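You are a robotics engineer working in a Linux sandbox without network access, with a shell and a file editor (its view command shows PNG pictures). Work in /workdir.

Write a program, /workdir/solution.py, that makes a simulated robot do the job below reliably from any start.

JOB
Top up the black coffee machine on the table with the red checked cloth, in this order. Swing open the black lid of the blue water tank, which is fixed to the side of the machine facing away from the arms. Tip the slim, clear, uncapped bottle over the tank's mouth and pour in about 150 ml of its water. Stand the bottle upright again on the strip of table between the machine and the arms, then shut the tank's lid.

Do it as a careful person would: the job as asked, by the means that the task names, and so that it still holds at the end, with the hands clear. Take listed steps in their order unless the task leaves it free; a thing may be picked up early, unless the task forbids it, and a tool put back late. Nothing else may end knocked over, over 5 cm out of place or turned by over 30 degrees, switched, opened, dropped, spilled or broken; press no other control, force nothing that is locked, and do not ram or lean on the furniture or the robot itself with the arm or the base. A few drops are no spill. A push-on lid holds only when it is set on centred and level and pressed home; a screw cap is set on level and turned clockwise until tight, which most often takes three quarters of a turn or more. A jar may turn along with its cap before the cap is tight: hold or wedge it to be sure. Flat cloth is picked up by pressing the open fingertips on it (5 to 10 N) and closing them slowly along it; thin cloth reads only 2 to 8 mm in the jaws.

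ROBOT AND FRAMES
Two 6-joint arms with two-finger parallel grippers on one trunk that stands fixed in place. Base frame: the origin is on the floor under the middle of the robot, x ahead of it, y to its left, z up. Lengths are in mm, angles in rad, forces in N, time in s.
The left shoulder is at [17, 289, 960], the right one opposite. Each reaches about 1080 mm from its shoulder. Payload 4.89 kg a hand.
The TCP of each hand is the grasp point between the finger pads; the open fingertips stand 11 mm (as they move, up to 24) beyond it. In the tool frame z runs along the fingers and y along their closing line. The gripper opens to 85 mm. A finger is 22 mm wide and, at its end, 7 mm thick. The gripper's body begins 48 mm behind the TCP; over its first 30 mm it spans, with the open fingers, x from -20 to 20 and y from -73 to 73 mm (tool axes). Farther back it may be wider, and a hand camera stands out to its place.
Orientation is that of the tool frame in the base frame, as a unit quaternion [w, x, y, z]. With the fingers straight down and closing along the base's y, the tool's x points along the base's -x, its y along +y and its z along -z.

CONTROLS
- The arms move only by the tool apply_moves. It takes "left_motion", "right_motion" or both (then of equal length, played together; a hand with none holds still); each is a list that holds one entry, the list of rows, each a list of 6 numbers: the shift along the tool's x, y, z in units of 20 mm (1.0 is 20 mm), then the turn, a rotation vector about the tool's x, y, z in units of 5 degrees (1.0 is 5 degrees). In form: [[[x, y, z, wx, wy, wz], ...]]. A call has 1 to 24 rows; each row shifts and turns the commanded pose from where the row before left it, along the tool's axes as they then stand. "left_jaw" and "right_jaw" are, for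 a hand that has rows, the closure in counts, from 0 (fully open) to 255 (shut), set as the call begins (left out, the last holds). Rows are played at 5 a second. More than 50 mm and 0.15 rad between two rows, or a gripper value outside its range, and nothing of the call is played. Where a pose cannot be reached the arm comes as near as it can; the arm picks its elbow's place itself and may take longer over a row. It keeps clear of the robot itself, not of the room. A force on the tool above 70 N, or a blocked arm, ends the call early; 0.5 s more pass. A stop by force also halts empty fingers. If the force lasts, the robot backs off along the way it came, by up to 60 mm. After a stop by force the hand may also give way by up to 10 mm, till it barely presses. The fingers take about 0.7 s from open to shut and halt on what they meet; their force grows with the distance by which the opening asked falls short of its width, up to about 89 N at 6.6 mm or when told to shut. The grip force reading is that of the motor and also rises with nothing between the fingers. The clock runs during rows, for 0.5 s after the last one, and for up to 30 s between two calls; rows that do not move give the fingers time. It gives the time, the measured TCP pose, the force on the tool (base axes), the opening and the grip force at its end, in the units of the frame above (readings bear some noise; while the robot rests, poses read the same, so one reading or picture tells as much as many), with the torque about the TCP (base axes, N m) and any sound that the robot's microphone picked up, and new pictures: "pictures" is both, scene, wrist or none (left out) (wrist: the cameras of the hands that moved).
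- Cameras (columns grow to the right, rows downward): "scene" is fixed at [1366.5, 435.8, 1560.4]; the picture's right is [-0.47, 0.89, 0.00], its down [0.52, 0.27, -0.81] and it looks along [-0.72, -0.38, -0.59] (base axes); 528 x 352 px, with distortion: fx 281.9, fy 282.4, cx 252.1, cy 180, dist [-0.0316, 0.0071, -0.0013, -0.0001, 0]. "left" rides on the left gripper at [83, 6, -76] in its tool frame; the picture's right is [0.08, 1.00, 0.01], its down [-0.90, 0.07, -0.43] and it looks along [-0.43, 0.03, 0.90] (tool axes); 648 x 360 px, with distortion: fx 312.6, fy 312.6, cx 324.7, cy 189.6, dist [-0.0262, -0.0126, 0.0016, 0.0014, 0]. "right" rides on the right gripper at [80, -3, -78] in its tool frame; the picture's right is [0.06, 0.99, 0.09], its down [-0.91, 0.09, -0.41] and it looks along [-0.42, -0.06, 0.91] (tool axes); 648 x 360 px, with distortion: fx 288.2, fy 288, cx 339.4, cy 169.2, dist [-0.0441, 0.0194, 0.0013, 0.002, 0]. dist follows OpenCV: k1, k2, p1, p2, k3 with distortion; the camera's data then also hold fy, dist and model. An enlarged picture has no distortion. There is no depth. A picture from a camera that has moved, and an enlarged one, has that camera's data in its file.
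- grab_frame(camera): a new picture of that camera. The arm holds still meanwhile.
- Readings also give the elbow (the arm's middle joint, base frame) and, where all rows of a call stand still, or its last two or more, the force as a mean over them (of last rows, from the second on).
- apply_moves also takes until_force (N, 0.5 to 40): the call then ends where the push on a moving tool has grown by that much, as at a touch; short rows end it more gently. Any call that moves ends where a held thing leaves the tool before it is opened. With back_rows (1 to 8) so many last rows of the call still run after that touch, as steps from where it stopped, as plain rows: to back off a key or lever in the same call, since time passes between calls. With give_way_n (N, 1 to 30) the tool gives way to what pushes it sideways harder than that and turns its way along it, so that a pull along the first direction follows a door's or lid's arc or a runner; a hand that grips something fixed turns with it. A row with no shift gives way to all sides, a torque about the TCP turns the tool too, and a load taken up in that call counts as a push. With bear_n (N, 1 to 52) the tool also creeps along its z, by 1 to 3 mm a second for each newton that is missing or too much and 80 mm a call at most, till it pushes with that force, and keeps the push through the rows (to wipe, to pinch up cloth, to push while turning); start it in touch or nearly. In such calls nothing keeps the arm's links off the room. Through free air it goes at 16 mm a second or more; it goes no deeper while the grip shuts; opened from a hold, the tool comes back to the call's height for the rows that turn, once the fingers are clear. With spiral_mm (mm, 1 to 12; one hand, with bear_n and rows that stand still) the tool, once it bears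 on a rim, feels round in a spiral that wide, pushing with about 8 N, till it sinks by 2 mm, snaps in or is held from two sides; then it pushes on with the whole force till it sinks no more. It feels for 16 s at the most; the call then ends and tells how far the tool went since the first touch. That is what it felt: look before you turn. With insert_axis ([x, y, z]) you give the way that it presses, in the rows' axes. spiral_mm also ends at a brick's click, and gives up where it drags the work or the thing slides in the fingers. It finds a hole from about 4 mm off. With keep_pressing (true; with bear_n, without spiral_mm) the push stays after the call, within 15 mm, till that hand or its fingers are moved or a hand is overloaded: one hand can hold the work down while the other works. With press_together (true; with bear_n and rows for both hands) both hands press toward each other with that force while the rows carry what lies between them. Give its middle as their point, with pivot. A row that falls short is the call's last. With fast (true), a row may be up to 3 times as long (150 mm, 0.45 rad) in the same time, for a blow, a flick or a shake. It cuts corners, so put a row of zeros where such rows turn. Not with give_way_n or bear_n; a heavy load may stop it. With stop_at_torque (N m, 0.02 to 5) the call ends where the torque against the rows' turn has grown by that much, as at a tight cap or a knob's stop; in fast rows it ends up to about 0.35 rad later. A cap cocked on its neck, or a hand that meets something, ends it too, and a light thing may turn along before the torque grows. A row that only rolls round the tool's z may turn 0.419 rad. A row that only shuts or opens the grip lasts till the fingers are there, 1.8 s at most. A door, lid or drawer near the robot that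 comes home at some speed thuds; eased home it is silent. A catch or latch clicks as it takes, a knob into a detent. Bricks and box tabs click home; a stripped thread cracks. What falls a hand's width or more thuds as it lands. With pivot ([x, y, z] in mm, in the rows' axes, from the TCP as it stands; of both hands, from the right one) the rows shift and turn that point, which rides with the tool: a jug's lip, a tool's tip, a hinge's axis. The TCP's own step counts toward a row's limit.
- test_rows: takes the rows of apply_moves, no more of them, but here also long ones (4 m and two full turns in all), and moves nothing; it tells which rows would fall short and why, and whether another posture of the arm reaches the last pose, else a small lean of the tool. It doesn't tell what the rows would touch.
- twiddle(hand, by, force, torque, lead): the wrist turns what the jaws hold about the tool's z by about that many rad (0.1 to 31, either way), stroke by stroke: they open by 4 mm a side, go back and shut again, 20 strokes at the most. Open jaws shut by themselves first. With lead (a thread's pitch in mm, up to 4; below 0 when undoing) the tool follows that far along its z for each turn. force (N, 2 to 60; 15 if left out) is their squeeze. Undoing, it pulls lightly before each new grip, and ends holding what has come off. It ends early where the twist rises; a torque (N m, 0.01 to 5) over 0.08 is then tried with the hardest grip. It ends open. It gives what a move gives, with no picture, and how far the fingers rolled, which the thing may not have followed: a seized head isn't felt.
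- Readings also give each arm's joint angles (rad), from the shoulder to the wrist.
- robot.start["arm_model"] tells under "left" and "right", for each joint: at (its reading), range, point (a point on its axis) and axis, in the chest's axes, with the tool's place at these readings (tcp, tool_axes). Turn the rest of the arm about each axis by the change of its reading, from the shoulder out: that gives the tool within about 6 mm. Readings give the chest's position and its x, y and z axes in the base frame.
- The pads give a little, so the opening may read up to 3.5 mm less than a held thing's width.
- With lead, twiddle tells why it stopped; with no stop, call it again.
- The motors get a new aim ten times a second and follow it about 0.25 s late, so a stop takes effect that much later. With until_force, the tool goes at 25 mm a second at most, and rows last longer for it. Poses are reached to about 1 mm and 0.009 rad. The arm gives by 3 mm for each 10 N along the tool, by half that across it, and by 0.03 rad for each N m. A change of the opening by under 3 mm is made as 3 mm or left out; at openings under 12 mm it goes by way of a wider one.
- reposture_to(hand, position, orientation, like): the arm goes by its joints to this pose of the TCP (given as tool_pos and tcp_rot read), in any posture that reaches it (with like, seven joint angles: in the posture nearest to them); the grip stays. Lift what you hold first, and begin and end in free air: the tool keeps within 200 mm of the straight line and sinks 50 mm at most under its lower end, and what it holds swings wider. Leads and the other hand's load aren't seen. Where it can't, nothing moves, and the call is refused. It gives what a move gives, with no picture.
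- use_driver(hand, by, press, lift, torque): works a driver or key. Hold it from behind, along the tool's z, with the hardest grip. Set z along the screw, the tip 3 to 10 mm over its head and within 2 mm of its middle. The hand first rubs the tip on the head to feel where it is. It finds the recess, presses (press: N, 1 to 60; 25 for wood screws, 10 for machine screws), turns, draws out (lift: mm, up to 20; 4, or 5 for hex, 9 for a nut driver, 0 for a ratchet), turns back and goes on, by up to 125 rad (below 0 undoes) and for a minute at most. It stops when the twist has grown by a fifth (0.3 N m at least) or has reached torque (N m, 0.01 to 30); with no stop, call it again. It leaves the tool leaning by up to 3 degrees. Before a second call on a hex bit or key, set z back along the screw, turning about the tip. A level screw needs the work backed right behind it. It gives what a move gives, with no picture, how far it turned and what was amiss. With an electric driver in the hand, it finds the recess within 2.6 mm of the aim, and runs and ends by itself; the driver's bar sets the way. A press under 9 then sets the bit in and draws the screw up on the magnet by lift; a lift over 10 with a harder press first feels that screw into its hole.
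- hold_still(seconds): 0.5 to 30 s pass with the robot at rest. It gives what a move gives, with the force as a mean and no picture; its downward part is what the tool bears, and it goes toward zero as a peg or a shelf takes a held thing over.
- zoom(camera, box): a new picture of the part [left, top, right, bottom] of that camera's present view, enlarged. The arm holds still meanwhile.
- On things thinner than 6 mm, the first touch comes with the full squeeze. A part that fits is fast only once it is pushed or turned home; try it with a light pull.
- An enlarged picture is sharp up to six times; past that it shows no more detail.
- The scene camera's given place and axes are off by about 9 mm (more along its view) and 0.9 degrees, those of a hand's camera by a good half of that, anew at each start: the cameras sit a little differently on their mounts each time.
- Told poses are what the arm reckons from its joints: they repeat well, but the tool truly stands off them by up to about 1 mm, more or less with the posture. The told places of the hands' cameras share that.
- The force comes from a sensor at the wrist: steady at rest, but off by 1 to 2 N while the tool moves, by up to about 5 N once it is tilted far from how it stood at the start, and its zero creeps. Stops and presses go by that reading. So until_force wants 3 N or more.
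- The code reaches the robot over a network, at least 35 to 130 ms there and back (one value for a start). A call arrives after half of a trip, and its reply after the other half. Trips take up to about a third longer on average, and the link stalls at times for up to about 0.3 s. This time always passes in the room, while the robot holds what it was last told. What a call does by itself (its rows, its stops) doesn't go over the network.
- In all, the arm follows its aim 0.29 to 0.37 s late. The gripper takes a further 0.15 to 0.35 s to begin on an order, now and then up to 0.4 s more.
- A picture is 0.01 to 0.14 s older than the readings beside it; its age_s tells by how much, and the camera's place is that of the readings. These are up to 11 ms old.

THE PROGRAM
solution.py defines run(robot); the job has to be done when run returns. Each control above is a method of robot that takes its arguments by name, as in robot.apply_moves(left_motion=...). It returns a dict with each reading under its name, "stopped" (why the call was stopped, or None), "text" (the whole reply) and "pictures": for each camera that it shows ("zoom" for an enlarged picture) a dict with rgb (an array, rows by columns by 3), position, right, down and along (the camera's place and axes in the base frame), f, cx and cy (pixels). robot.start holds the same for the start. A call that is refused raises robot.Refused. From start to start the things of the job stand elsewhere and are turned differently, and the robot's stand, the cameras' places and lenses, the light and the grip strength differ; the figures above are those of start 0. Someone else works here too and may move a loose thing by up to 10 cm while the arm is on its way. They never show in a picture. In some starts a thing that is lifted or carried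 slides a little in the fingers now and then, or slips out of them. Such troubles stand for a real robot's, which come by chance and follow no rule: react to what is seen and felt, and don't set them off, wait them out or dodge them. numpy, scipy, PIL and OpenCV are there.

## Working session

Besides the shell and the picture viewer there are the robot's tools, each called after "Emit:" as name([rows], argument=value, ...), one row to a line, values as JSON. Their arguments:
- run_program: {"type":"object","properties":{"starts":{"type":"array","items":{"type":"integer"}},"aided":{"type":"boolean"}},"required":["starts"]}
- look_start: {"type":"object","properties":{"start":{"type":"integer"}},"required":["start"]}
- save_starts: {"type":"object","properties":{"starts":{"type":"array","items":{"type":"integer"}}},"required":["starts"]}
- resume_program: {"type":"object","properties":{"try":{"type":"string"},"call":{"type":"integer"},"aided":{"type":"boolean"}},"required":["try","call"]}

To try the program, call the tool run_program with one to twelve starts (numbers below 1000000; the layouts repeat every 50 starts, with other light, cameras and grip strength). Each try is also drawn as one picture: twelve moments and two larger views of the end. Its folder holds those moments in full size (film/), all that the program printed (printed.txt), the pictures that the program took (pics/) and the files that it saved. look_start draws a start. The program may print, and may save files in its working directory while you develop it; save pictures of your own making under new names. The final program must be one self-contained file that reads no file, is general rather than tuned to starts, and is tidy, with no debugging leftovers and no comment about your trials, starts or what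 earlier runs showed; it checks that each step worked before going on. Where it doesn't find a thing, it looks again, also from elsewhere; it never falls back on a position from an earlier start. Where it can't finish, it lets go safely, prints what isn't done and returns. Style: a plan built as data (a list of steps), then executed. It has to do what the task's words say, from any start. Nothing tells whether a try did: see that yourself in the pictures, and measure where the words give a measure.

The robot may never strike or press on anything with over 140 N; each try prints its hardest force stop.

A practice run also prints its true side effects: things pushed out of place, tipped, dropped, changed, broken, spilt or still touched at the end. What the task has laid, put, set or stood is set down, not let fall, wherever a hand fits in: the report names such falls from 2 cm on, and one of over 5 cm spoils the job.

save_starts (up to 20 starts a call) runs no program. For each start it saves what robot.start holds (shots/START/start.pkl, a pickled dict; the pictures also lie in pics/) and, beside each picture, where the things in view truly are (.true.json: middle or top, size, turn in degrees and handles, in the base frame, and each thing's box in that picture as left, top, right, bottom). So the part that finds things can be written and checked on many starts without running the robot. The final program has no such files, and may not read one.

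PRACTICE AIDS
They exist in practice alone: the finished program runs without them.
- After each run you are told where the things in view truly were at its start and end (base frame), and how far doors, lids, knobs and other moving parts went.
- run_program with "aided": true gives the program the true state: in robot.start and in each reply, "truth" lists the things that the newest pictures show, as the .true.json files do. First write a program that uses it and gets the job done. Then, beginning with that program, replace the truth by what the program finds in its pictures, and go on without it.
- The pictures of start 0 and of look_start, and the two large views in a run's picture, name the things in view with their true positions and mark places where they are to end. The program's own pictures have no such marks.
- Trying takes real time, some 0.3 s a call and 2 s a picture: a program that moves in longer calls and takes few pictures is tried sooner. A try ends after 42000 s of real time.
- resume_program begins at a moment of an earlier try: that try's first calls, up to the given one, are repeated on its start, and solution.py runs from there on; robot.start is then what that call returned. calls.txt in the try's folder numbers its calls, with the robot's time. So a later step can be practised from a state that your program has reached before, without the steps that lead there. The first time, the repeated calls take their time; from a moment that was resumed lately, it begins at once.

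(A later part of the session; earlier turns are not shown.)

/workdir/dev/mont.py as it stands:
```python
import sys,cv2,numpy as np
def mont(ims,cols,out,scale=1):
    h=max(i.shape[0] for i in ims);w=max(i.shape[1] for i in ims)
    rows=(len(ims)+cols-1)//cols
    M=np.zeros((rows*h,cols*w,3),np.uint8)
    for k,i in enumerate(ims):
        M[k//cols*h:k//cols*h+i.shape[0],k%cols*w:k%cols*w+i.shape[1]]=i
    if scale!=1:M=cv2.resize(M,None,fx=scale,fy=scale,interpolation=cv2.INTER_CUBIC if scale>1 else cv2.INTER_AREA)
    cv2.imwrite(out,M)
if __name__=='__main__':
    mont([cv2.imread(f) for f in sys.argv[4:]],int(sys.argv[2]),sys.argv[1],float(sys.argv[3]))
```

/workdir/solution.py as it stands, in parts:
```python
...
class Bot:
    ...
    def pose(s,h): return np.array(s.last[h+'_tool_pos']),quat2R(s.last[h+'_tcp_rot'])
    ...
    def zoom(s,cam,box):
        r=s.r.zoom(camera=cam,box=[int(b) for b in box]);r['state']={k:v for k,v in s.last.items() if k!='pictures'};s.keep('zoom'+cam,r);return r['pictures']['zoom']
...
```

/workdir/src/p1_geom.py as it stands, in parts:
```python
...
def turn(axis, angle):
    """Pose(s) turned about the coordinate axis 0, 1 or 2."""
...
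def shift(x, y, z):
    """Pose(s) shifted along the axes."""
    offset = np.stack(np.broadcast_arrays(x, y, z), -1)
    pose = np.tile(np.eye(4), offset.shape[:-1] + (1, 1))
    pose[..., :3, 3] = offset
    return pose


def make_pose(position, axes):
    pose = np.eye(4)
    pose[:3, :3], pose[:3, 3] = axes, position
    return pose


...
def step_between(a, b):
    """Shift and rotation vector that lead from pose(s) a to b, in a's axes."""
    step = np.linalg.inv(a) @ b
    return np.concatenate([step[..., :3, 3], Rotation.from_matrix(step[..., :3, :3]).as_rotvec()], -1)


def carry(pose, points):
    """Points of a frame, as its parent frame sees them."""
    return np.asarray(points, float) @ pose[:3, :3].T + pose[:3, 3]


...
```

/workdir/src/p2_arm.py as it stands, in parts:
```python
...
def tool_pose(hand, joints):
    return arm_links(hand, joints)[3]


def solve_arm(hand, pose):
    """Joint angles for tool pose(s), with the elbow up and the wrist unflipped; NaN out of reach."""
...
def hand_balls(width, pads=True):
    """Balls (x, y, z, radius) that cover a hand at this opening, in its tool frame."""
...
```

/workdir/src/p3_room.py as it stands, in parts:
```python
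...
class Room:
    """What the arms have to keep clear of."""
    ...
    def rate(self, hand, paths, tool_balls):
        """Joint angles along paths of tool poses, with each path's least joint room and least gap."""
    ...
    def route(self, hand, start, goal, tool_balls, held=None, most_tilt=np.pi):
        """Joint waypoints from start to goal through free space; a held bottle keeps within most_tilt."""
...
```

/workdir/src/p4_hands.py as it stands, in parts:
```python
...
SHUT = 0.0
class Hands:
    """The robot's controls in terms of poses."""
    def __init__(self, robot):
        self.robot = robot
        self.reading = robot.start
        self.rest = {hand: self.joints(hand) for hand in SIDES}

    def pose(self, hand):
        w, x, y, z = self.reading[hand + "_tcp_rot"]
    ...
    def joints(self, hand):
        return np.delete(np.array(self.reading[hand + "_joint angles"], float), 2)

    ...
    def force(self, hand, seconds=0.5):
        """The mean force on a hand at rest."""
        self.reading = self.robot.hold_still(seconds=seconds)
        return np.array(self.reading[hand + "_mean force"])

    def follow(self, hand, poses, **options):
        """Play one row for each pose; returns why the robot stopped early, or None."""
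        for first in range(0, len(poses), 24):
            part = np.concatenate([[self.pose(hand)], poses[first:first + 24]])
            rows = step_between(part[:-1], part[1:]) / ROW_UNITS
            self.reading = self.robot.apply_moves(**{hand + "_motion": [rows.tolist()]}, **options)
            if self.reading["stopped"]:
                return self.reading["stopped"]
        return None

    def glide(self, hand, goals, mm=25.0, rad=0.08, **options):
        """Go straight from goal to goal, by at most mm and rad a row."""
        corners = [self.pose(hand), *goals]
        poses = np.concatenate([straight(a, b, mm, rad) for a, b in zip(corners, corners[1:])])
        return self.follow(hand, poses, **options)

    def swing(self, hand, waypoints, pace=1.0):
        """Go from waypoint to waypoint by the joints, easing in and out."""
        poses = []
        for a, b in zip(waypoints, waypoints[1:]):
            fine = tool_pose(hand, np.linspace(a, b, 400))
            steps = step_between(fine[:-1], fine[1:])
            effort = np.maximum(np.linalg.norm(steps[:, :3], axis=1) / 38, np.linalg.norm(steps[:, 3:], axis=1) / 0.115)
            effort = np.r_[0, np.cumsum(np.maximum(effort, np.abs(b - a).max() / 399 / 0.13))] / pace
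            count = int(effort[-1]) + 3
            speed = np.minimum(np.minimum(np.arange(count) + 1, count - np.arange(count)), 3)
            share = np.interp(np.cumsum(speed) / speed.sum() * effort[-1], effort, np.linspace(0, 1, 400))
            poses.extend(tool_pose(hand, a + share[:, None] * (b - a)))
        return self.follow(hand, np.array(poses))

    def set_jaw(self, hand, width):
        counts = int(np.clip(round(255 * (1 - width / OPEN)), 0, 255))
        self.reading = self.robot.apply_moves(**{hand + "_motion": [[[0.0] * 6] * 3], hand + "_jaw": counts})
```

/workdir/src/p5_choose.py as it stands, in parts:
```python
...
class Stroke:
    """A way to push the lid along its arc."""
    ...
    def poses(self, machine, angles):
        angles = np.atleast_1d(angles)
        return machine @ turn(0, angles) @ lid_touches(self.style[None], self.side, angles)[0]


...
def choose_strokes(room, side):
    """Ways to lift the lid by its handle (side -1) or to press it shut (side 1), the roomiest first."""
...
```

```bash
cd /workdir && cat > dev/aid.py <<'E'

import pickle
np.set_printoptions(suppress=True,linewidth=200,precision=2)
def true_machine(truth):
    T={t['name']:t for t in truth}
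    p=np.array(T['water tank lid']['pivot']);d=np.array(T['coffee table']['top'])-p
    return shift(*p)@turn(2,np.arctan2(d[1],d[0])-np.arctan2(-317,-5.1)),T
NPIC=[0]
def keep(name,r,h):
    r=dict(r);r['state']={k:v for k,v in h.reading.items() if k!='pictures'}
    pickle.dump(r,open(f'{NPIC[0]:03d}_{name}.pkl','wb'));NPIC[0]+=1
def grab(h,cam):
    r=h.robot.grab_frame(camera=cam);keep(cam,r,h)
    for t in r.get('truth',[]):
        if t['name']=='soda bottle':print('   truth',{k:v for k,v in t.items() if k not in('box','size')})
        if t['name']=='water tank lid':print('   truth lid',t['now'])
    return r['pictures'][cam]
def pinhole(c,P):
    P=np.atleast_2d(P)-c['position'];z=P@c['along']
    return np.c_[c['cx']+c['f']*(P@c['right'])/z,c['cy']+c['f']*(P@c['down'])/z]
def zoomat(h,cam,c,pt,mm):
    u=pinhole(c,pt)[0];H,W=c['rgb'].shape[:2];half=mm*c['f']/((pt-c['position'])@c['along'])
    r=h.robot.zoom(camera=cam,box=[int(v) for v in(max(0,u[0]-half),max(0,u[1]-half),min(W,u[0]+half),min(H,u[1]+half))]);keep('zoom'+cam,r,h)
def lookposes(cam,target):
    z=np.array(target,float)-cam;z/=np.linalg.norm(z);x=np.cross([0.01,0,1],z);x/=np.linalg.norm(x)
    return make_pose(cam,np.c_[x,np.cross(z,x),z])@turn(2,np.arange(24)*15*DEG)@turn(1,25*DEG)@shift(-80,0,78)
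def go(h,room,hand,q,tb,held=None,tilt=np.pi,pace=1):
    room.arms={k:h.joints(k) for k in SIDES}
    w=room.route(hand,solve_arm(hand,h.pose(hand)),q,tb,held,tilt)
    r=h.swing(hand,w,pace);print('go',hand,len(w),r,step_between(h.pose(hand),tool_pose(hand,q)),h.joints(hand)-q,h.reading['t'])
def look(h,room,hand,cam,target):
    room.arms={k:h.joints(k) for k in SIDES}
    Q,jr,g=room.rate(hand,lookposes(carry(room.machine,cam),carry(room.machine,target))[:,None],hand_balls(OPEN))
    k=np.argmin(np.where(g>15,np.abs(Q[:,0]-h.joints(hand)).sum(1),99));assert g[k]>15
    go(h,room,hand,Q[k,0],hand_balls(OPEN))
E
cat > dev/e3.py <<'E'
def run(robot):
    h=Hands(robot);M,T=true_machine(robot.start['truth']);Mi=np.linalg.inv(M)
    room=Room(M,bottle=carry(Mi,T['soda bottle']['centre'])[:2],lid_angles=(0,15*DEG))
    st=choose_strokes(room,-1)[0][1];hand=st.hand;print(st)
    h.set_jaw(hand,SHUT);print(h.reading['text'])
    p0=st.poses(M,-LID_LEAD)[0]
    go(h,room,hand,solve_arm(hand,p0@BACK_OFF),hand_balls(SHUT))
    print(h.glide(hand,[p0],mm=5,until_force=6));f0=h.force(hand)
    sc=robot.start['pictures']['scene']
    for a in [-2,-1,0,1,2,3,5,10,20,30,40,50,60,70,75,78,79,80,81,82]:
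        r=h.glide(hand,st.poses(M,a*DEG),mm=5,until_force=25)
        f=h.force(hand)-f0
        print(a,r,(M@turn(0,a*DEG))[:3,:3].T@f,step_between(h.pose(hand),st.poses(M,a*DEG)[0]),[k for k in h.reading if 'sound' in k])
        if a in(2,5,40,78,82):zoomat(h,'scene',sc,h.pose(hand)[:3,3],130);grab(h,hand)
        if np.linalg.norm(f)>35:break
    pe=st.poses(M,76*DEG)[0]
    h.glide(hand,[pe,pe@BACK_OFF],mm=10)
    room.lid_angles=(80*DEG,)
    h.set_jaw(hand,OPEN) if False else None
    room.arms={k:h.joints(k) for k in SIDES}
    go(h,room,hand,h.rest[hand],hand_balls(SHUT));h.set_jaw(hand,OPEN)
    look(h,room,hand,[0,200,330],[32,53,-17]);c=grab(h,hand);zoomat(h,hand,c,carry(M,MOUTH),120)
    look(h,room,hand,[-150,330,160],[32,53,-17]);c=grab(h,hand);zoomat(h,hand,c,carry(M,MOUTH),120)
E
cat src/p*.py dev/aid.py dev/e3.py > solution.py
```

```text
(no output)
```

Emit:
run_program(starts=[2], aided=true)

```text
start 2: the program ran to its end; ended at 38 s after 22 calls; force stops 0; side effects: none; picture: runs/007_start2/film.png
truly, at the start (base frame, mm): water tank lid middle [620.0, 226.0, 1051.0], turned to -0.0 degrees (shut 0.0, open 80.0); soda bottle middle [605.0, -223.0, 808.0], turned 4.0 degrees; coffee machine water tank middle [623.0, 221.0, 914.0], turned -58.0 degrees; coffee table top [787.0, -112.0, 711.0], turned -148.0 degrees; paper cup middle [622.0, 86.0, 1225.0], turned 175.0 degrees; paper cup middle [622.0, 86.0, 1191.0], turned 175.0 degrees; paper cup middle [622.0, 86.0, 1156.0], turned 175.0 degrees; capsule flap middle [565.0, 14.0, 1020.0], turned to -0.0 degrees (shut 0.0, open 85.0); paper cup middle [622.0, 86.0, 1122.0], turned 175.0 degrees; paper cup middle [678.0, -3.0, 1122.0], turned 175.0 degrees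; paper cup middle [685.0, 131.0, 1225.0], turned 175.0 degrees; small coffee button middle [656.0, -40.0, 1021.0], slid to -0.0 (shut 0.0, open 4.0); paper cup middle [685.0, 131.0, 1191.0], turned 175.0 degrees; paper cup middle [685.0, 131.0, 1156.0], turned 175.0 degrees; paper cup middle [685.0, 131.0, 1122.0], turned 175.0 degrees; large coffee button middle [656.0, -40.0, 981.0], slid to -0.0 (shut 0.0, open 4.0)
truly, at the end (base frame, mm): water tank lid middle [640.0, 193.0, 1113.0], turned to 77.2 degrees (shut 0.0, open 80.0); soda bottle middle [605.0, -223.0, 808.0], turned 4.0 degrees; coffee machine water tank middle [623.0, 221.0, 914.0], turned -58.0 degrees; coffee table top [787.0, -112.0, 711.0], turned -148.0 degrees; paper cup middle [622.0, 86.0, 1225.0], turned 175.0 degrees; paper cup middle [622.0, 86.0, 1191.0], turned 175.0 degrees; paper cup middle [622.0, 86.0, 1156.0], turned 175.0 degrees; capsule flap middle [565.0, 14.0, 1020.0], turned to -0.0 degrees (shut 0.0, open 85.0); paper cup middle [622.0, 86.0, 1122.0], turned 175.0 degrees; paper cup middle [685.0, 131.0, 1191.0], turned 175.0 degrees; paper cup middle [685.0, 131.0, 1156.0], turned 175.0 degrees; paper cup middle [685.0, 131.0, 1225.0], turned 175.0 degrees; paper cup middle [685.0, 131.0, 1122.0], turned 175.0 degrees; paper cup middle [678.0, -3.0, 1122.0], turned 175.0 degrees; small coffee button middle [656.0, -40.0, 1021.0], slid to -0.0 (shut 0.0, open 4.0); large coffee button middle [656.0, -40.0, 981.0], slid to -0.0 (shut 0.0, open 4.0)
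truly, parts that move: water tank lid turns from 0 (shut) to 80 (open) degrees: -0 at the start, -0 to 77.2 on the way, 77.2 at the end; capsule flap turns from 0 (shut) to 85 (open) degrees: -0 at the start, -0 to -0 on the way, -0 at the end; small coffee button slides from 0 (shut) to 4 (open) mm: -0 at the start, -0 to -0 on the way, -0 at the end; large coffee button slides from 0 (shut) to 4 (open) mm: -0 at the start, -0 to -0 on the way, -0 at the end
Stroke(hand='left', side=-1, style=array([ 31.  , 134.  ,   0.  ,   0.52,  -0.17,   3.14]))
t: 2.9
left_tool_pos: [334.0, 196.8, 1333.7]
left_tcp_rot: [0.0, 0.0, 1.0, 0.0]
left_force: [0.1, 0.0, -0.2]
left_mean force: [0.06, 0.08, -0.1]
left_moment: [0.01, 0.01, 0.0]
left_width: 0.0
left_gripper_force: 66.1
left_joint angles: [0.293, -0.257, 0.0, 1.278, 1.023, 1.571, 0.293]
left_elbow: [-45.0, 444.2, 1371.0]
right_tool_pos: [378.3, -85.3, 1274.0]
right_tcp_rot: [0.0, 0.0, 1.0, -0.001]
right_force: [0.0, -0.1, 0.0]
right_mean force: [-0.04, -0.02, 0.02]
right_moment: [0.01, 0.0, 0.0]
right_width: 85.1
right_gripper_force: 0.1
right_joint angles: [0.517, -0.063, 0.0, 1.29, 1.227, 1.571, 0.517]
right_elbow: [33.0, -427.0, 1383.9]
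left joints allow a turn about the tool's z of: [3.316, -2.618]
chest position: [0.1, -0.1, 960.1]
chest axes: [[1.0, 0.0, 0.0], [0.0, 1.0, 0.0], [0.0, 0.0, 1.0]]
go left 4 None [-0.25 -0.54 -0.7   0.    0.    0.  ] [0.   0.   0.   0.01 0.   0.01] 9.8
None
-2 None [ 0.32  0.45 -0.8 ] [ 0.2  -0.44  0.56 -0.   -0.   -0.  ] []
-1 None [ 2.31  4.49 -6.66] [ 0.03 -2.21 -0.31 -0.   -0.    0.  ] []
0 None [  2.61   8.63 -19.53] [ 0.13 -4.16 -1.29  0.01 -0.    0.  ] []
1 None [  2.72   8.14 -35.3 ] [ 0.08 -5.92 -2.71  0.01 -0.    0.01] []
go left 2 None [ 0.42  0.1  -0.37 -0.01 -0.    0.  ] [-0.01 -0.    0.    0.   -0.   -0.  ] 29.6
go left 2 None [ 0.01  0.89  1.46  0.    0.   -0.  ] [ 0.    0.   -0.01 -0.    0.   -0.  ] 35.0
   truth lid 77.2
   truth {'name': 'soda bottle', 'centre': [605.0, -223.0, 808.0], 'yaw': 4.0, 'tilt': 0, 'foot_top_z': [711.0, 906.0]}
go left 2 None [ 0.95 -0.21 -0.53 -0.    0.   -0.01] [ 0.   -0.    0.    0.01 -0.    0.  ] 38.0
   truth lid 77.2
   truth {'name': 'soda bottle', 'centre': [605.0, -223.0, 808.0], 'yaw': 4.0, 'tilt': 0, 'foot_top_z': [711.0, 906.0]}
```

```bash
cd /workdir && ls runs/007_start2/pics runs/007_start2/film; cat runs/007_start2/calls.txt; python3 dev/mont.py pics/b1.png 2 1.4 $(ls runs/007_start2/pics/*.png | tail -4)
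```

```text
runs/007_start2/film:
00_0s.png
01_9s.png
02_9s.png
03_14s.png
04_19s.png
05_19s.png
06_27s.png
07_27s.png
08_32s.png
09_38s.png
10_38s.png
11_38s.png

runs/007_start2/pics:
000_left.json
000_left.png
000_right.json
000_right.png
000_scene.json
000_scene.png
023_left.json
023_left.png
024_zoom.json
024_zoom.png
027_left.json
027_left.png
028_zoom.json
028_zoom.png
1 2.9 s apply_moves
2 8.7 s apply_moves
3 9.8 s apply_moves
4 11.9 s apply_moves
5 13.1 s hold_still
6 14.0 s apply_moves
7 15.1 s hold_still
8 16.1 s apply_moves
9 17.2 s hold_still
10 18.3 s apply_moves
11 19.4 s hold_still
12 20.6 s apply_moves
13 21.7 s hold_still
14 26.9 s apply_moves
15 29.6 s apply_moves
16 32.0 s apply_moves
17 35.0 s apply_moves
18 35.1 s grab_frame
19 35.2 s zoom
20 38.0 s apply_moves
21 38.1 s grab_frame
22 38.2 s zoom
```

View /workdir/pics/b1.png

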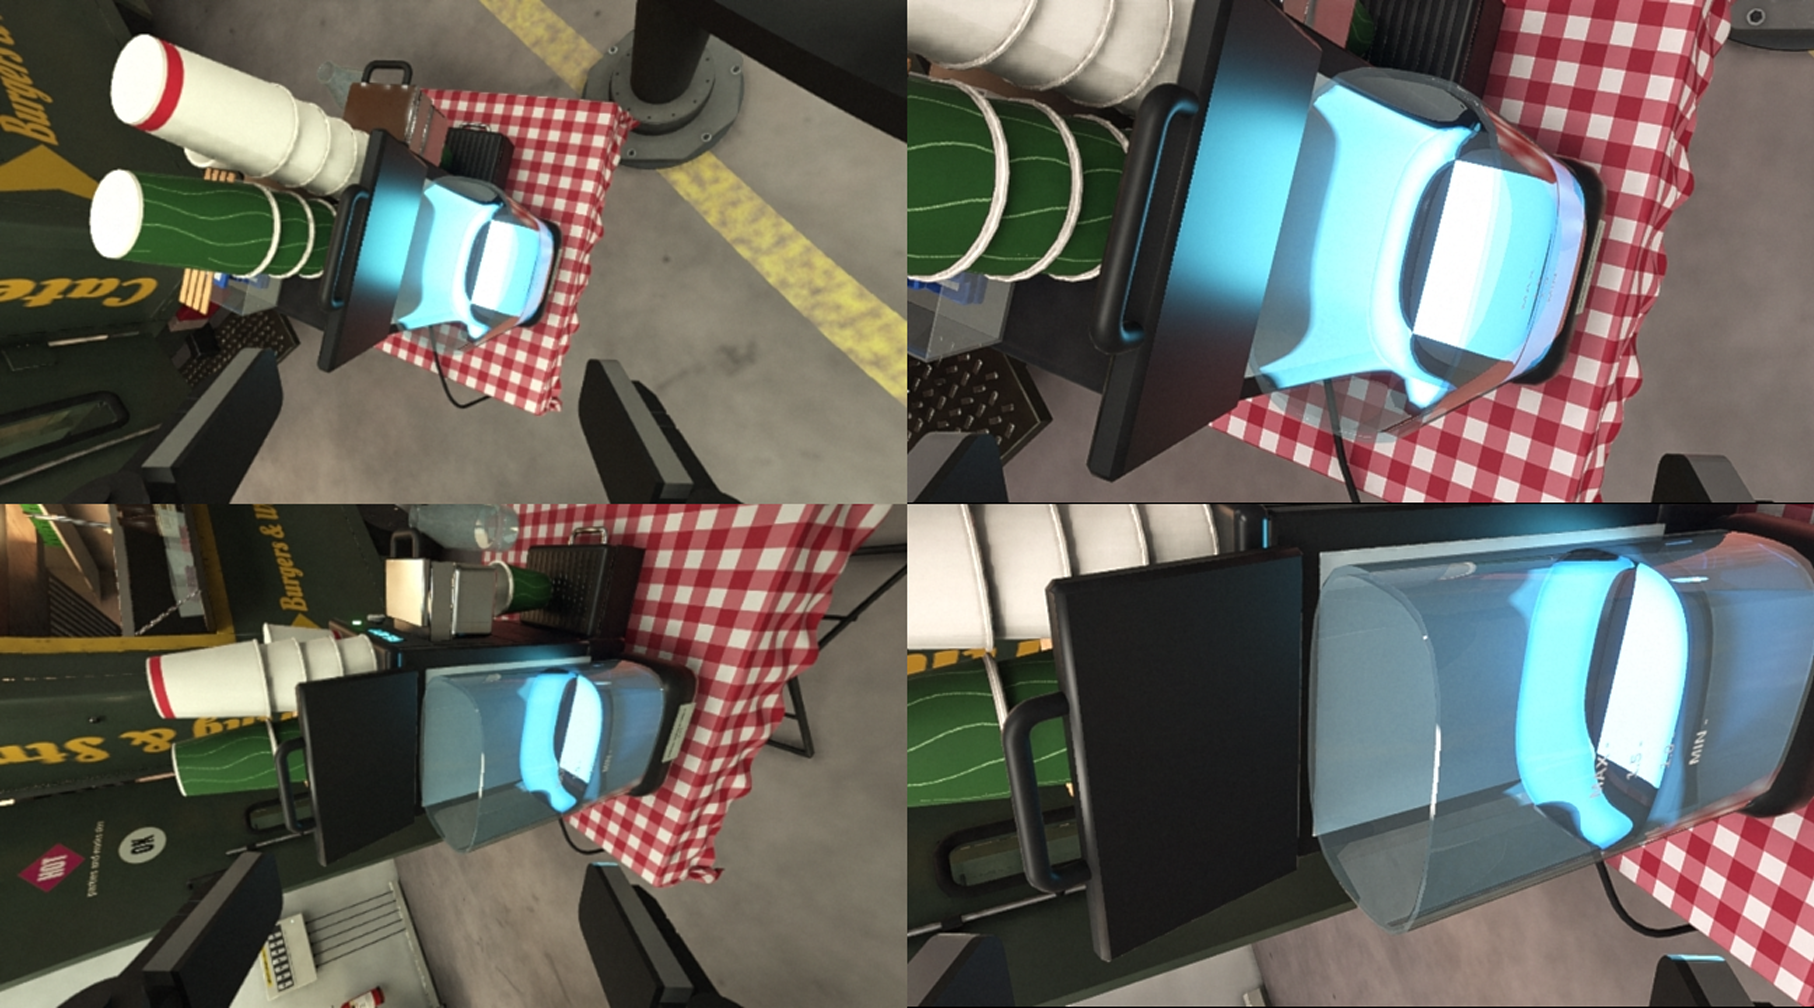

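```bash
cd /workdir && python3 - <<'E'
s=open('src/p4_hands.py').read()
s=s.replace('''        self.rest = {hand: self.joints(hand) for hand in SIDES}
''','''        self.rest = {hand: self.joints(hand) for hand in SIDES}
        self.aim = {hand: self.pose(hand) for hand in SIDES}
''')
s=s.replace('''            part = np.concatenate([[self.pose(hand)], poses[first:first + 24]])''','''            part = np.concatenate([[self.aim[hand]], poses[first:first + 24]])''')
s=s.replace('''            if self.reading["stopped"]:
                return self.reading["stopped"]
''','''            self.aim[hand] = part[-1]
            if self.reading["stopped"]:
                self.aim[hand] = self.pose(hand)
                return self.reading["stopped"]
''')
s=s.replace("corners = [self.pose(hand), *goals]","corners = [self.aim[hand], *goals]")
s=s.replace('''        poses = []
        for a, b in zip(waypoints''','''        self.aim[hand], poses = self.pose(hand), []
        for a, b in zip(waypoints''')
open('src/p4_hands.py','w').write(s)
E
cat > dev/e4.py <<'E'
def run(robot):
    h=Hands(robot);M,T=true_machine([{'name':'water tank lid','pivot':[624.0, 159.0, 1058.0]},{'name':'coffee table','top':[787.0, -112.0, 711.0]}]);Mi=np.linalg.inv(M)
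    room=Room(M,bottle=carry(Mi,[605.0, -223.0, 808.0])[:2],lid_angles=(0,15*DEG))
    st=Stroke('left',-1,np.array([31,134,0,30*DEG,-10*DEG,np.pi]));hand=st.hand
    f0=h.force(hand)
    for a in [-3,-2,-1,0,1,2,3,4,5,6,7,8,10,12,15,20,30,40,50,60,70,75,78,79,80,81,82,83,84,85,86]:
        r=h.glide(hand,st.poses(M,a*DEG),mm=5,until_force=25)
        t=h.reading['text'].split('\n');t=[l for l in t if not l.startswith(('left_','right_','chest','t:','left j'))]
        f=h.force(hand)-f0
        print(a,r,(M@turn(0,a*DEG))[:3,:3].T@f,step_between(h.pose(hand),st.poses(M,a*DEG)[0]),t)
        if a in(-3,2,5,8,40,78,82):grab(h,hand)
        if np.linalg.norm(f)>(55 if a<70 else 30):break
    pe=st.poses(M,(a-9)*DEG)[0]
    h.glide(hand,[pe,pe@BACK_OFF],mm=10)
    if a<70:return
    room.lid_angles=(80*DEG,)
    go(h,room,hand,np.array([-0.3,-0.25,1.3,1.0,1.57,0]),hand_balls(SHUT));h.set_jaw(hand,OPEN)
E
cat src/p*.py dev/aid.py dev/e4.py > solution.py
```

```text
(no output)
```

Emit:
resume_program(try="runs/007_start2", call=5, aided=true)

```text
start 2: the program ran to its end; ended at 88 s after 67 calls; force stops 0; side effects: none; picture: runs/008_start2/film.png
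truly, at the start (base frame, mm): water tank lid middle [620.0, 226.0, 1051.0], turned to -0.0 degrees (shut 0.0, open 80.0); soda bottle middle [605.0, -223.0, 808.0], turned 4.0 degrees; coffee machine water tank middle [623.0, 221.0, 914.0], turned -58.0 degrees; coffee table top [787.0, -112.0, 711.0], turned -148.0 degrees; paper cup middle [622.0, 86.0, 1225.0], turned 175.0 degrees; paper cup middle [622.0, 86.0, 1191.0], turned 175.0 degrees; paper cup middle [622.0, 86.0, 1156.0], turned 175.0 degrees; capsule flap middle [565.0, 14.0, 1020.0], turned to -0.0 degrees (shut 0.0, open 85.0); paper cup middle [622.0, 86.0, 1122.0], turned 175.0 degrees; paper cup middle [678.0, -3.0, 1122.0], turned 175.0 degrees; paper cup middle [685.0, 131.0, 1225.0], turned 175.0 degrees; small coffee button middle [656.0, -40.0, 1021.0], slid to -0.0 (shut 0.0, open 4.0); paper cup middle [685.0, 131.0, 1191.0], turned 175.0 degrees; paper cup middle [685.0, 131.0, 1156.0], turned 175.0 degrees; paper cup middle [685.0, 131.0, 1122.0], turned 175.0 degrees; large coffee button middle [656.0, -40.0, 981.0], slid to -0.0 (shut 0.0, open 4.0)
truly, at the end (base frame, mm): water tank lid middle [642.0, 191.0, 1114.0], turned to 80.0 degrees (shut 0.0, open 80.0); soda bottle middle [605.0, -223.0, 808.0], turned 4.0 degrees; coffee machine water tank middle [623.0, 221.0, 914.0], turned -58.0 degrees; coffee table top [787.0, -112.0, 711.0], turned -148.0 degrees; paper cup middle [622.0, 86.0, 1225.0], turned 175.0 degrees; paper cup middle [622.0, 86.0, 1191.0], turned 175.0 degrees; paper cup middle [622.0, 86.0, 1156.0], turned 175.0 degrees; capsule flap middle [565.0, 14.0, 1020.0], turned to -0.0 degrees (shut 0.0, open 85.0); paper cup middle [622.0, 86.0, 1122.0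], turned 175.0 degrees; paper cup middle [678.0, -3.0, 1122.0], turned 175.0 degrees; paper cup middle [685.0, 131.0, 1225.0], turned 175.0 degrees; small coffee button middle [656.0, -40.0, 1021.0], slid to -0.0 (shut 0.0, open 4.0); paper cup middle [685.0, 131.0, 1191.0], turned 175.0 degrees; paper cup middle [685.0, 131.0, 1156.0], turned 175.0 degrees; paper cup middle [685.0, 131.0, 1122.0], turned 175.0 degrees; large coffee button middle [656.0, -40.0, 981.0], slid to -0.0 (shut 0.0, open 4.0)
truly, parts that move: water tank lid turns from 0 (shut) to 80 (open) degrees: -0 at the start, -0 to 80 on the way, 80 at the end; capsule flap turns from 0 (shut) to 85 (open) degrees: -0 at the start, -0 to -0 on the way, -0 at the end; small coffee button slides from 0 (shut) to 4 (open) mm: -0 at the start, -0 to -0 on the way, -0 at the end; large coffee button slides from 0 (shut) to 4 (open) mm: -0 at the start, -0 to -0 on the way, -0 at the end
3  -7.92 -4.32  0.01 -0.01  0.  ] []
   truth lid 0.1
   truth {'name': 'soda bottle', 'centre': [605.0, -223.0, 808.0], 'yaw': 4.0, 'tilt': 0, 'foot_top_z': [711.0, 906.0]}
3 None [  1.42   1.83 -36.17] [ 0.27 -9.83 -5.69  0.01 -0.01  0.  ] []
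4 None [  1.08   0.35 -43.37] [  0.27 -11.61  -7.09   0.01  -0.01   0.  ] []
5 None [ 0.71 -0.55 -0.89] [ 0.67 -0.7   0.23 -0.   -0.   -0.  ] []
   truth lid 8.1
   truth {'name': 'soda bottle', 'centre': [605.0, -223.0, 808.0], 'yaw': 4.0, 'tilt': 0, 'foot_top_z': [711.0, 906.0]}
6 None [ 0.69 -0.53 -0.69] [ 0.75 -0.36  0.7  -0.01 -0.   -0.  ] []
7 None [ 0.09  0.09 -2.16] [ 0.7  -0.92  0.15 -0.   -0.   -0.  ] []
8 None [ 0.5  -0.62 -1.84] [ 0.5  -0.44  0.74 -0.01  0.   -0.  ] []
   truth lid 9.9
   truth {'name': 'soda bottle', 'centre': [605.0, -223.0, 808.0], 'yaw': 4.0, 'tilt': 0, 'foot_top_z': [711.0, 906.0]}
10 None [ 0.37 -0.49 -0.9 ] [ 0.35  0.05  0.46 -0.01  0.   -0.  ] []
12 None [-0.11 -0.06 -1.75] [ 0.65 -0.36  0.43 -0.    0.   -0.01] []
15 None [ 0.62 -0.41 -1.6 ] [ 0.23 -0.42  0.47 -0.   -0.   -0.  ] []
20 None [-0.34  0.02 -1.38] [ 0.41 -0.66 -0.02 -0.01 -0.   -0.  ] []
30 None [ 0.31 -1.01 -1.56] [ 0.43 -0.51  0.39 -0.01  0.   -0.01] []
40 None [ 0.7  -0.74 -2.05] [-0.37 -0.7   0.51 -0.   -0.   -0.  ] []
   truth lid 41.7
   truth {'name': 'soda bottle', 'centre': [605.0, -223.0, 808.0], 'yaw': 4.0, 'tilt': 0, 'foot_top_z': [711.0, 906.0]}
50 None [ 0.72  0.02 -1.22] [-0.17 -0.51  0.31 -0.01 -0.   -0.  ] []
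60 None [ 0.48 -1.1  -1.37] [-0.26 -0.64  0.98 -0.   -0.   -0.  ] []
70 None [ 1.11 -1.87 -0.85] [-0.3  -0.66  0.62 -0.    0.   -0.01] []
75 None [ 1.5  -1.36 -1.42] [-0.44 -0.66  0.36 -0.01  0.   -0.01] []
78 None [ 0.91 -1.34 -1.27] [-0.63 -0.81  0.71 -0.01 -0.   -0.  ] []
   truth lid 79.9
   truth {'name': 'soda bottle', 'centre': [605.0, -223.0, 808.0], 'yaw': 4.0, 'tilt': 0, 'foot_top_z': [711.0, 906.0]}
79 None [-0.09 -2.53 -6.32] [-0.2  -2.59  0.58  0.   -0.   -0.  ] []
80 None [ -0.51  -3.56 -15.29] [-0.15 -4.76  0.77  0.01 -0.    0.  ] []
81 None [ -1.26  -2.43 -22.12] [-0.12 -7.08  0.85  0.01 -0.    0.  ] []
82 None [ -1.47  -2.02 -28.31] [-0.16 -9.28  0.97  0.02 -0.   -0.  ] []
   truth lid 80.0
   truth {'name': 'soda bottle', 'centre': [605.0, -223.0, 808.0], 'yaw': 4.0, 'tilt': 0, 'foot_top_z': [711.0, 906.0]}
83 None [ -2.86  -3.93 -35.16] [ -0.23 -11.45   1.08   0.02  -0.     0.01] []
go left 2 None [ 0.48  0.23  1.29 -0.   -0.    0.  ] [ 0.    0.   -0.01 -0.   -0.    0.  ] 85.1
```

```bash
cd /workdir && ls . src dev runs && cat src/p1_geom.py src/p2_arm.py
```

```text
.:
dev
pics
runs
shots
solution.py
src
start0

dev:
aid.py
base.py
e1.py
e2.py
e3.py
e4.py
lib.py
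mont.py
study.py
study2.py
study3.py
study4.py
summ.py
summ2.py
t_lid.py
vis.py

runs:
002_start1
004_start0
005_start8
007_start2
008_start2

src:
p1_geom.py
p2_arm.py
p3_room.py
p4_hands.py
p5_choose.py
"""Top up the coffee machine: open the tank, pour 150 ml, stand the bottle back, shut the tank.

Lengths are in mm, angles in rad, forces in N, volumes in ml.
Machine frame: the origin lies on the lid's hinge, x runs along the hinge toward the machine's
back, y points from the machine toward the tank, z is up.
Bottle frame: the origin is the middle of its foot, z runs toward its mouth.
"""
import itertools
from dataclasses import dataclass, field, replace

import cv2
import numpy as np
from scipy import ndimage, optimize
from scipy.sparse.csgraph import dijkstra
from scipy.spatial.transform import Rotation

DEG = np.pi / 180
X, Y, Z = np.eye(3)


class Failed(Exception):
    """A step could not be done."""


# ---------------------------------------------------------------- geometry

def turn(axis, angle):
    """Pose(s) turned about the coordinate axis 0, 1 or 2."""
    angle = np.asarray(angle, float)
    pose = np.zeros(angle.shape + (4, 4))
    i, j = (axis + 1) % 3, (axis + 2) % 3
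    pose[..., axis, axis] = pose[..., 3, 3] = 1
    pose[..., i, i] = pose[..., j, j] = np.cos(angle)
    pose[..., j, i] = np.sin(angle)
    pose[..., i, j] = -np.sin(angle)
    return pose


def shift(x, y, z):
    """Pose(s) shifted along the axes."""
    offset = np.stack(np.broadcast_arrays(x, y, z), -1)
    pose = np.tile(np.eye(4), offset.shape[:-1] + (1, 1))
    pose[..., :3, 3] = offset
    return pose


def make_pose(position, axes):
    pose = np.eye(4)
    pose[:3, :3], pose[:3, 3] = axes, position
    return pose


def twist(vector):
    """The pose of a shift and a rotation vector."""
    return make_pose(vector[:3], Rotation.from_rotvec(vector[3:]).as_matrix())


def step_between(a, b):
    """Shift and rotation vector that lead from pose(s) a to b, in a's axes."""
    step = np.linalg.inv(a) @ b
    return np.concatenate([step[..., :3, 3], Rotation.from_matrix(step[..., :3, :3]).as_rotvec()], -1)


def carry(pose, points):
    """Points of a frame, as its parent frame sees them."""
    return np.asarray(points, float) @ pose[:3, :3].T + pose[:3, 3]


def straight(a, b, mm=30.0, rad=0.1):
    """Poses on the straight way from a (left out) to b."""
    step = step_between(a, b)
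    count = int(np.ceil(max(np.linalg.norm(step[:3]) / mm, np.linalg.norm(step[3:]) / rad, 1)))
    return np.array([a @ twist(step * k / count) for k in range(1, count + 1)])


def grid(*axes):
    """All combinations of the axes' values, one to a row."""
    return np.array(list(itertools.product(*axes)), float)


# ---------------------------------------------------------------- the arms

SIDES = {"left": 1, "right": -1}
OTHER = {"left": "right", "right": "left"}
UPPER_ARM, FOREARM, WRIST_SIDE, WRIST_LINK, HAND_LENGTH = 425.0, 392.0, 134.0, 100.0, 242.0
JOINT_LOW = np.array([-2.967, -1.658, 0.035, -1.152, -2.967, -3.054])
JOINT_HIGH = np.array([2.967, 1.955, 2.862, 4.765, 2.967, 3.054])
FINGERS_DOWN = turn(1, np.pi)
OPEN = 85.0


def shoulder(hand):
    return np.array([60.0, 420.0 * SIDES[hand], 960.0])


def arm_links(hand, joints):
    """Frames of the upper arm, forearm, wrist and tool."""
    s, q = SIDES[hand], np.moveaxis(np.asarray(joints), -1, 0)
    upper = shift(*shoulder(hand)) @ turn(2, -s * q[0]) @ turn(1, q[1])
    fore = upper @ shift(0, 0, UPPER_ARM) @ turn(1, q[2])
    wrist = fore @ shift(0, -s * WRIST_SIDE, FOREARM) @ turn(1, -q[3])
    tool = (wrist @ shift(WRIST_LINK, 0, 0) @ turn(0, s * (q[4] - np.pi / 2)) @ turn(2, s * q[5])
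            @ (FINGERS_DOWN @ shift(0, 0, HAND_LENGTH)))
    return upper, fore, wrist, tool


def tool_pose(hand, joints):
    return arm_links(hand, joints)[3]


def solve_arm(hand, pose):
    """Joint angles for tool pose(s), with the elbow up and the wrist unflipped; NaN out of reach."""
    s = SIDES[hand]
    wrist = pose[..., :3, 3] - HAND_LENGTH * pose[..., :3, 2] - shoulder(hand)
    radius = np.hypot(wrist[..., 0], wrist[..., 1])
    with np.errstate(invalid="ignore"):
        heading = np.arctan2(wrist[..., 1], wrist[..., 0]) + s * np.arcsin(WRIST_SIDE / radius)
        rest = turn(2, -heading) @ pose @ FINGERS_DOWN
        bend = np.arcsin(np.clip(-rest[..., 1, 2], -1, 1))
        pitch = np.arctan2(rest[..., 0, 2], rest[..., 2, 2])
        rest = turn(0, -bend) @ turn(1, -pitch) @ rest
        out = np.sqrt(radius ** 2 - WRIST_SIDE ** 2) - WRIST_LINK * np.cos(pitch)
        up = wrist[..., 2] + WRIST_LINK * np.sin(pitch)
        elbow = np.arccos((out ** 2 + up ** 2 - UPPER_ARM ** 2 - FOREARM ** 2) / (2 * UPPER_ARM * FOREARM))
    lean = np.arctan2(out, up) - np.arctan2(FOREARM * np.sin(elbow), UPPER_ARM + FOREARM * np.cos(elbow))
    nod = (lean + elbow - pitch + 1.335) % (2 * np.pi) - 1.335
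    roll = s * np.arctan2(rest[..., 1, 0], rest[..., 0, 0])
    return np.stack([-s * heading, lean, elbow, nod, s * bend + np.pi / 2, roll], -1)


def joint_room(joints):
    """How far the joints stay from their limits and from the arm's singular postures."""
    _, lean, elbow, nod, bend, _ = np.moveaxis(joints, -1, 0)
    out = UPPER_ARM * np.sin(lean) + FOREARM * np.sin(lean + elbow) + WRIST_LINK * np.cos(lean + elbow - nod)
    room = np.minimum(joints - JOINT_LOW, JOINT_HIGH - joints).min(-1) - 0.03
    return np.nan_to_num(np.minimum.reduce([room, elbow - 0.2, bend - 0.17, (out - 120) / 400]), nan=-1.0)


def ball_chain(a, b, radius, count):
    return np.c_[np.linspace(a, b, count), np.full(count, float(radius))]


def hand_balls(width, pads=True):
    """Balls (x, y, z, radius) that cover a hand at this opening, in its tool frame."""
    y = width / 2 + 8
    swing = np.arcsin((y - 13) / 57)
    z = 57 * np.cos(swing) - 77.5
    knuckle = np.array([31 + 32 * np.cos(0.6 - swing), 32 * np.sin(0.6 - swing) - 83.5])
    quarter = [[12, y, z - 1, 9], [5, y + 16, z - 5, 11], [12, y / 2 + 6, z / 2 - 39, 11]]
    if pads:
        quarter += [[6, y - 4, z + 40, 6.5], [6, y - 4, z + 22, 7]]
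    half = np.vstack([quarter, np.multiply(quarter, [-1, 1, 1, 1]),
                      [[0, *knuckle, 15], [0, *(knuckle + [y + 16, z - 5]) / 2, 15], [0, 20, -86, 26]]])
    middle = [[0, 0, -112, 42], [0, 0, -145, 42], [0, 0, -178, 42], [0, 0, -210, 42],
              [84, 0, -88, 25], [55, 0, -105, 16], [-42, 0, -82, 21], [-42, 0, -104, 21]]
    return np.vstack([half, half * [1, -1, 1, 1], middle])


def place_balls(frames, balls):
    centres = balls[:, :3] @ np.swapaxes(frames[..., :3, :3], -1, -2) + frames[..., None, :3, 3]
    return np.concatenate([centres, np.broadcast_to(balls[:, 3:], centres.shape[:-1] + (1,))], -1)


def arm_balls(hand, joints, tool_balls):
    """Balls that cover the upper arm, forearm, wrist and tool, in the base frame."""
    s = SIDES[hand]
    upper = np.vstack([ball_chain([0, 0, 0], [0, -s * 150, 0], 68, 3),
                       ball_chain([0, -s * 138, 70], [0, -s * 138, 355], 50, 6),
                       ball_chain([0, -s * 150, UPPER_ARM], [0, -s * 10, UPPER_ARM], 66, 3)])
    fore = ball_chain([0, -s * 7, 70], [0, -s * 7, FOREARM - 55], 44, 6)
    wrist = np.vstack([ball_chain([0, s * 145, 0], [0, s * 45, 0], 48, 3), ball_chain([-15, 0, 0], [100, 0, 0], 50, 3)])
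    return [place_balls(f, b) for f, b in zip(arm_links(hand, joints), (upper, fore, wrist, tool_balls))]


def ball_gap(a, b):
    """Least gap between two sets of balls."""
    squares = ((a[..., :3] ** 2).sum(-1)[..., :, None] + (b[..., :3] ** 2).sum(-1)[..., None, :]
               - 2 * a[..., :3] @ np.swapaxes(b[..., :3], -1, -2))
    return (np.sqrt(np.abs(squares)) - a[..., :, None, 3] - b[..., None, :, 3]).min((-1, -2))


def box_gap(balls, boxes):
    """Least gap between balls and boxes (x from, to, y from, to, z from, to)."""
    gap = np.inf
    for box in np.asarray(boxes, float):
        outside = np.maximum(np.maximum(box[0::2] - balls[..., :3], balls[..., :3] - box[1::2]), 0)
        gap = np.minimum(gap, (np.sqrt(np.einsum("...i,...i", outside, outside)) - balls[..., 3]).min(-1))
    return gap
```

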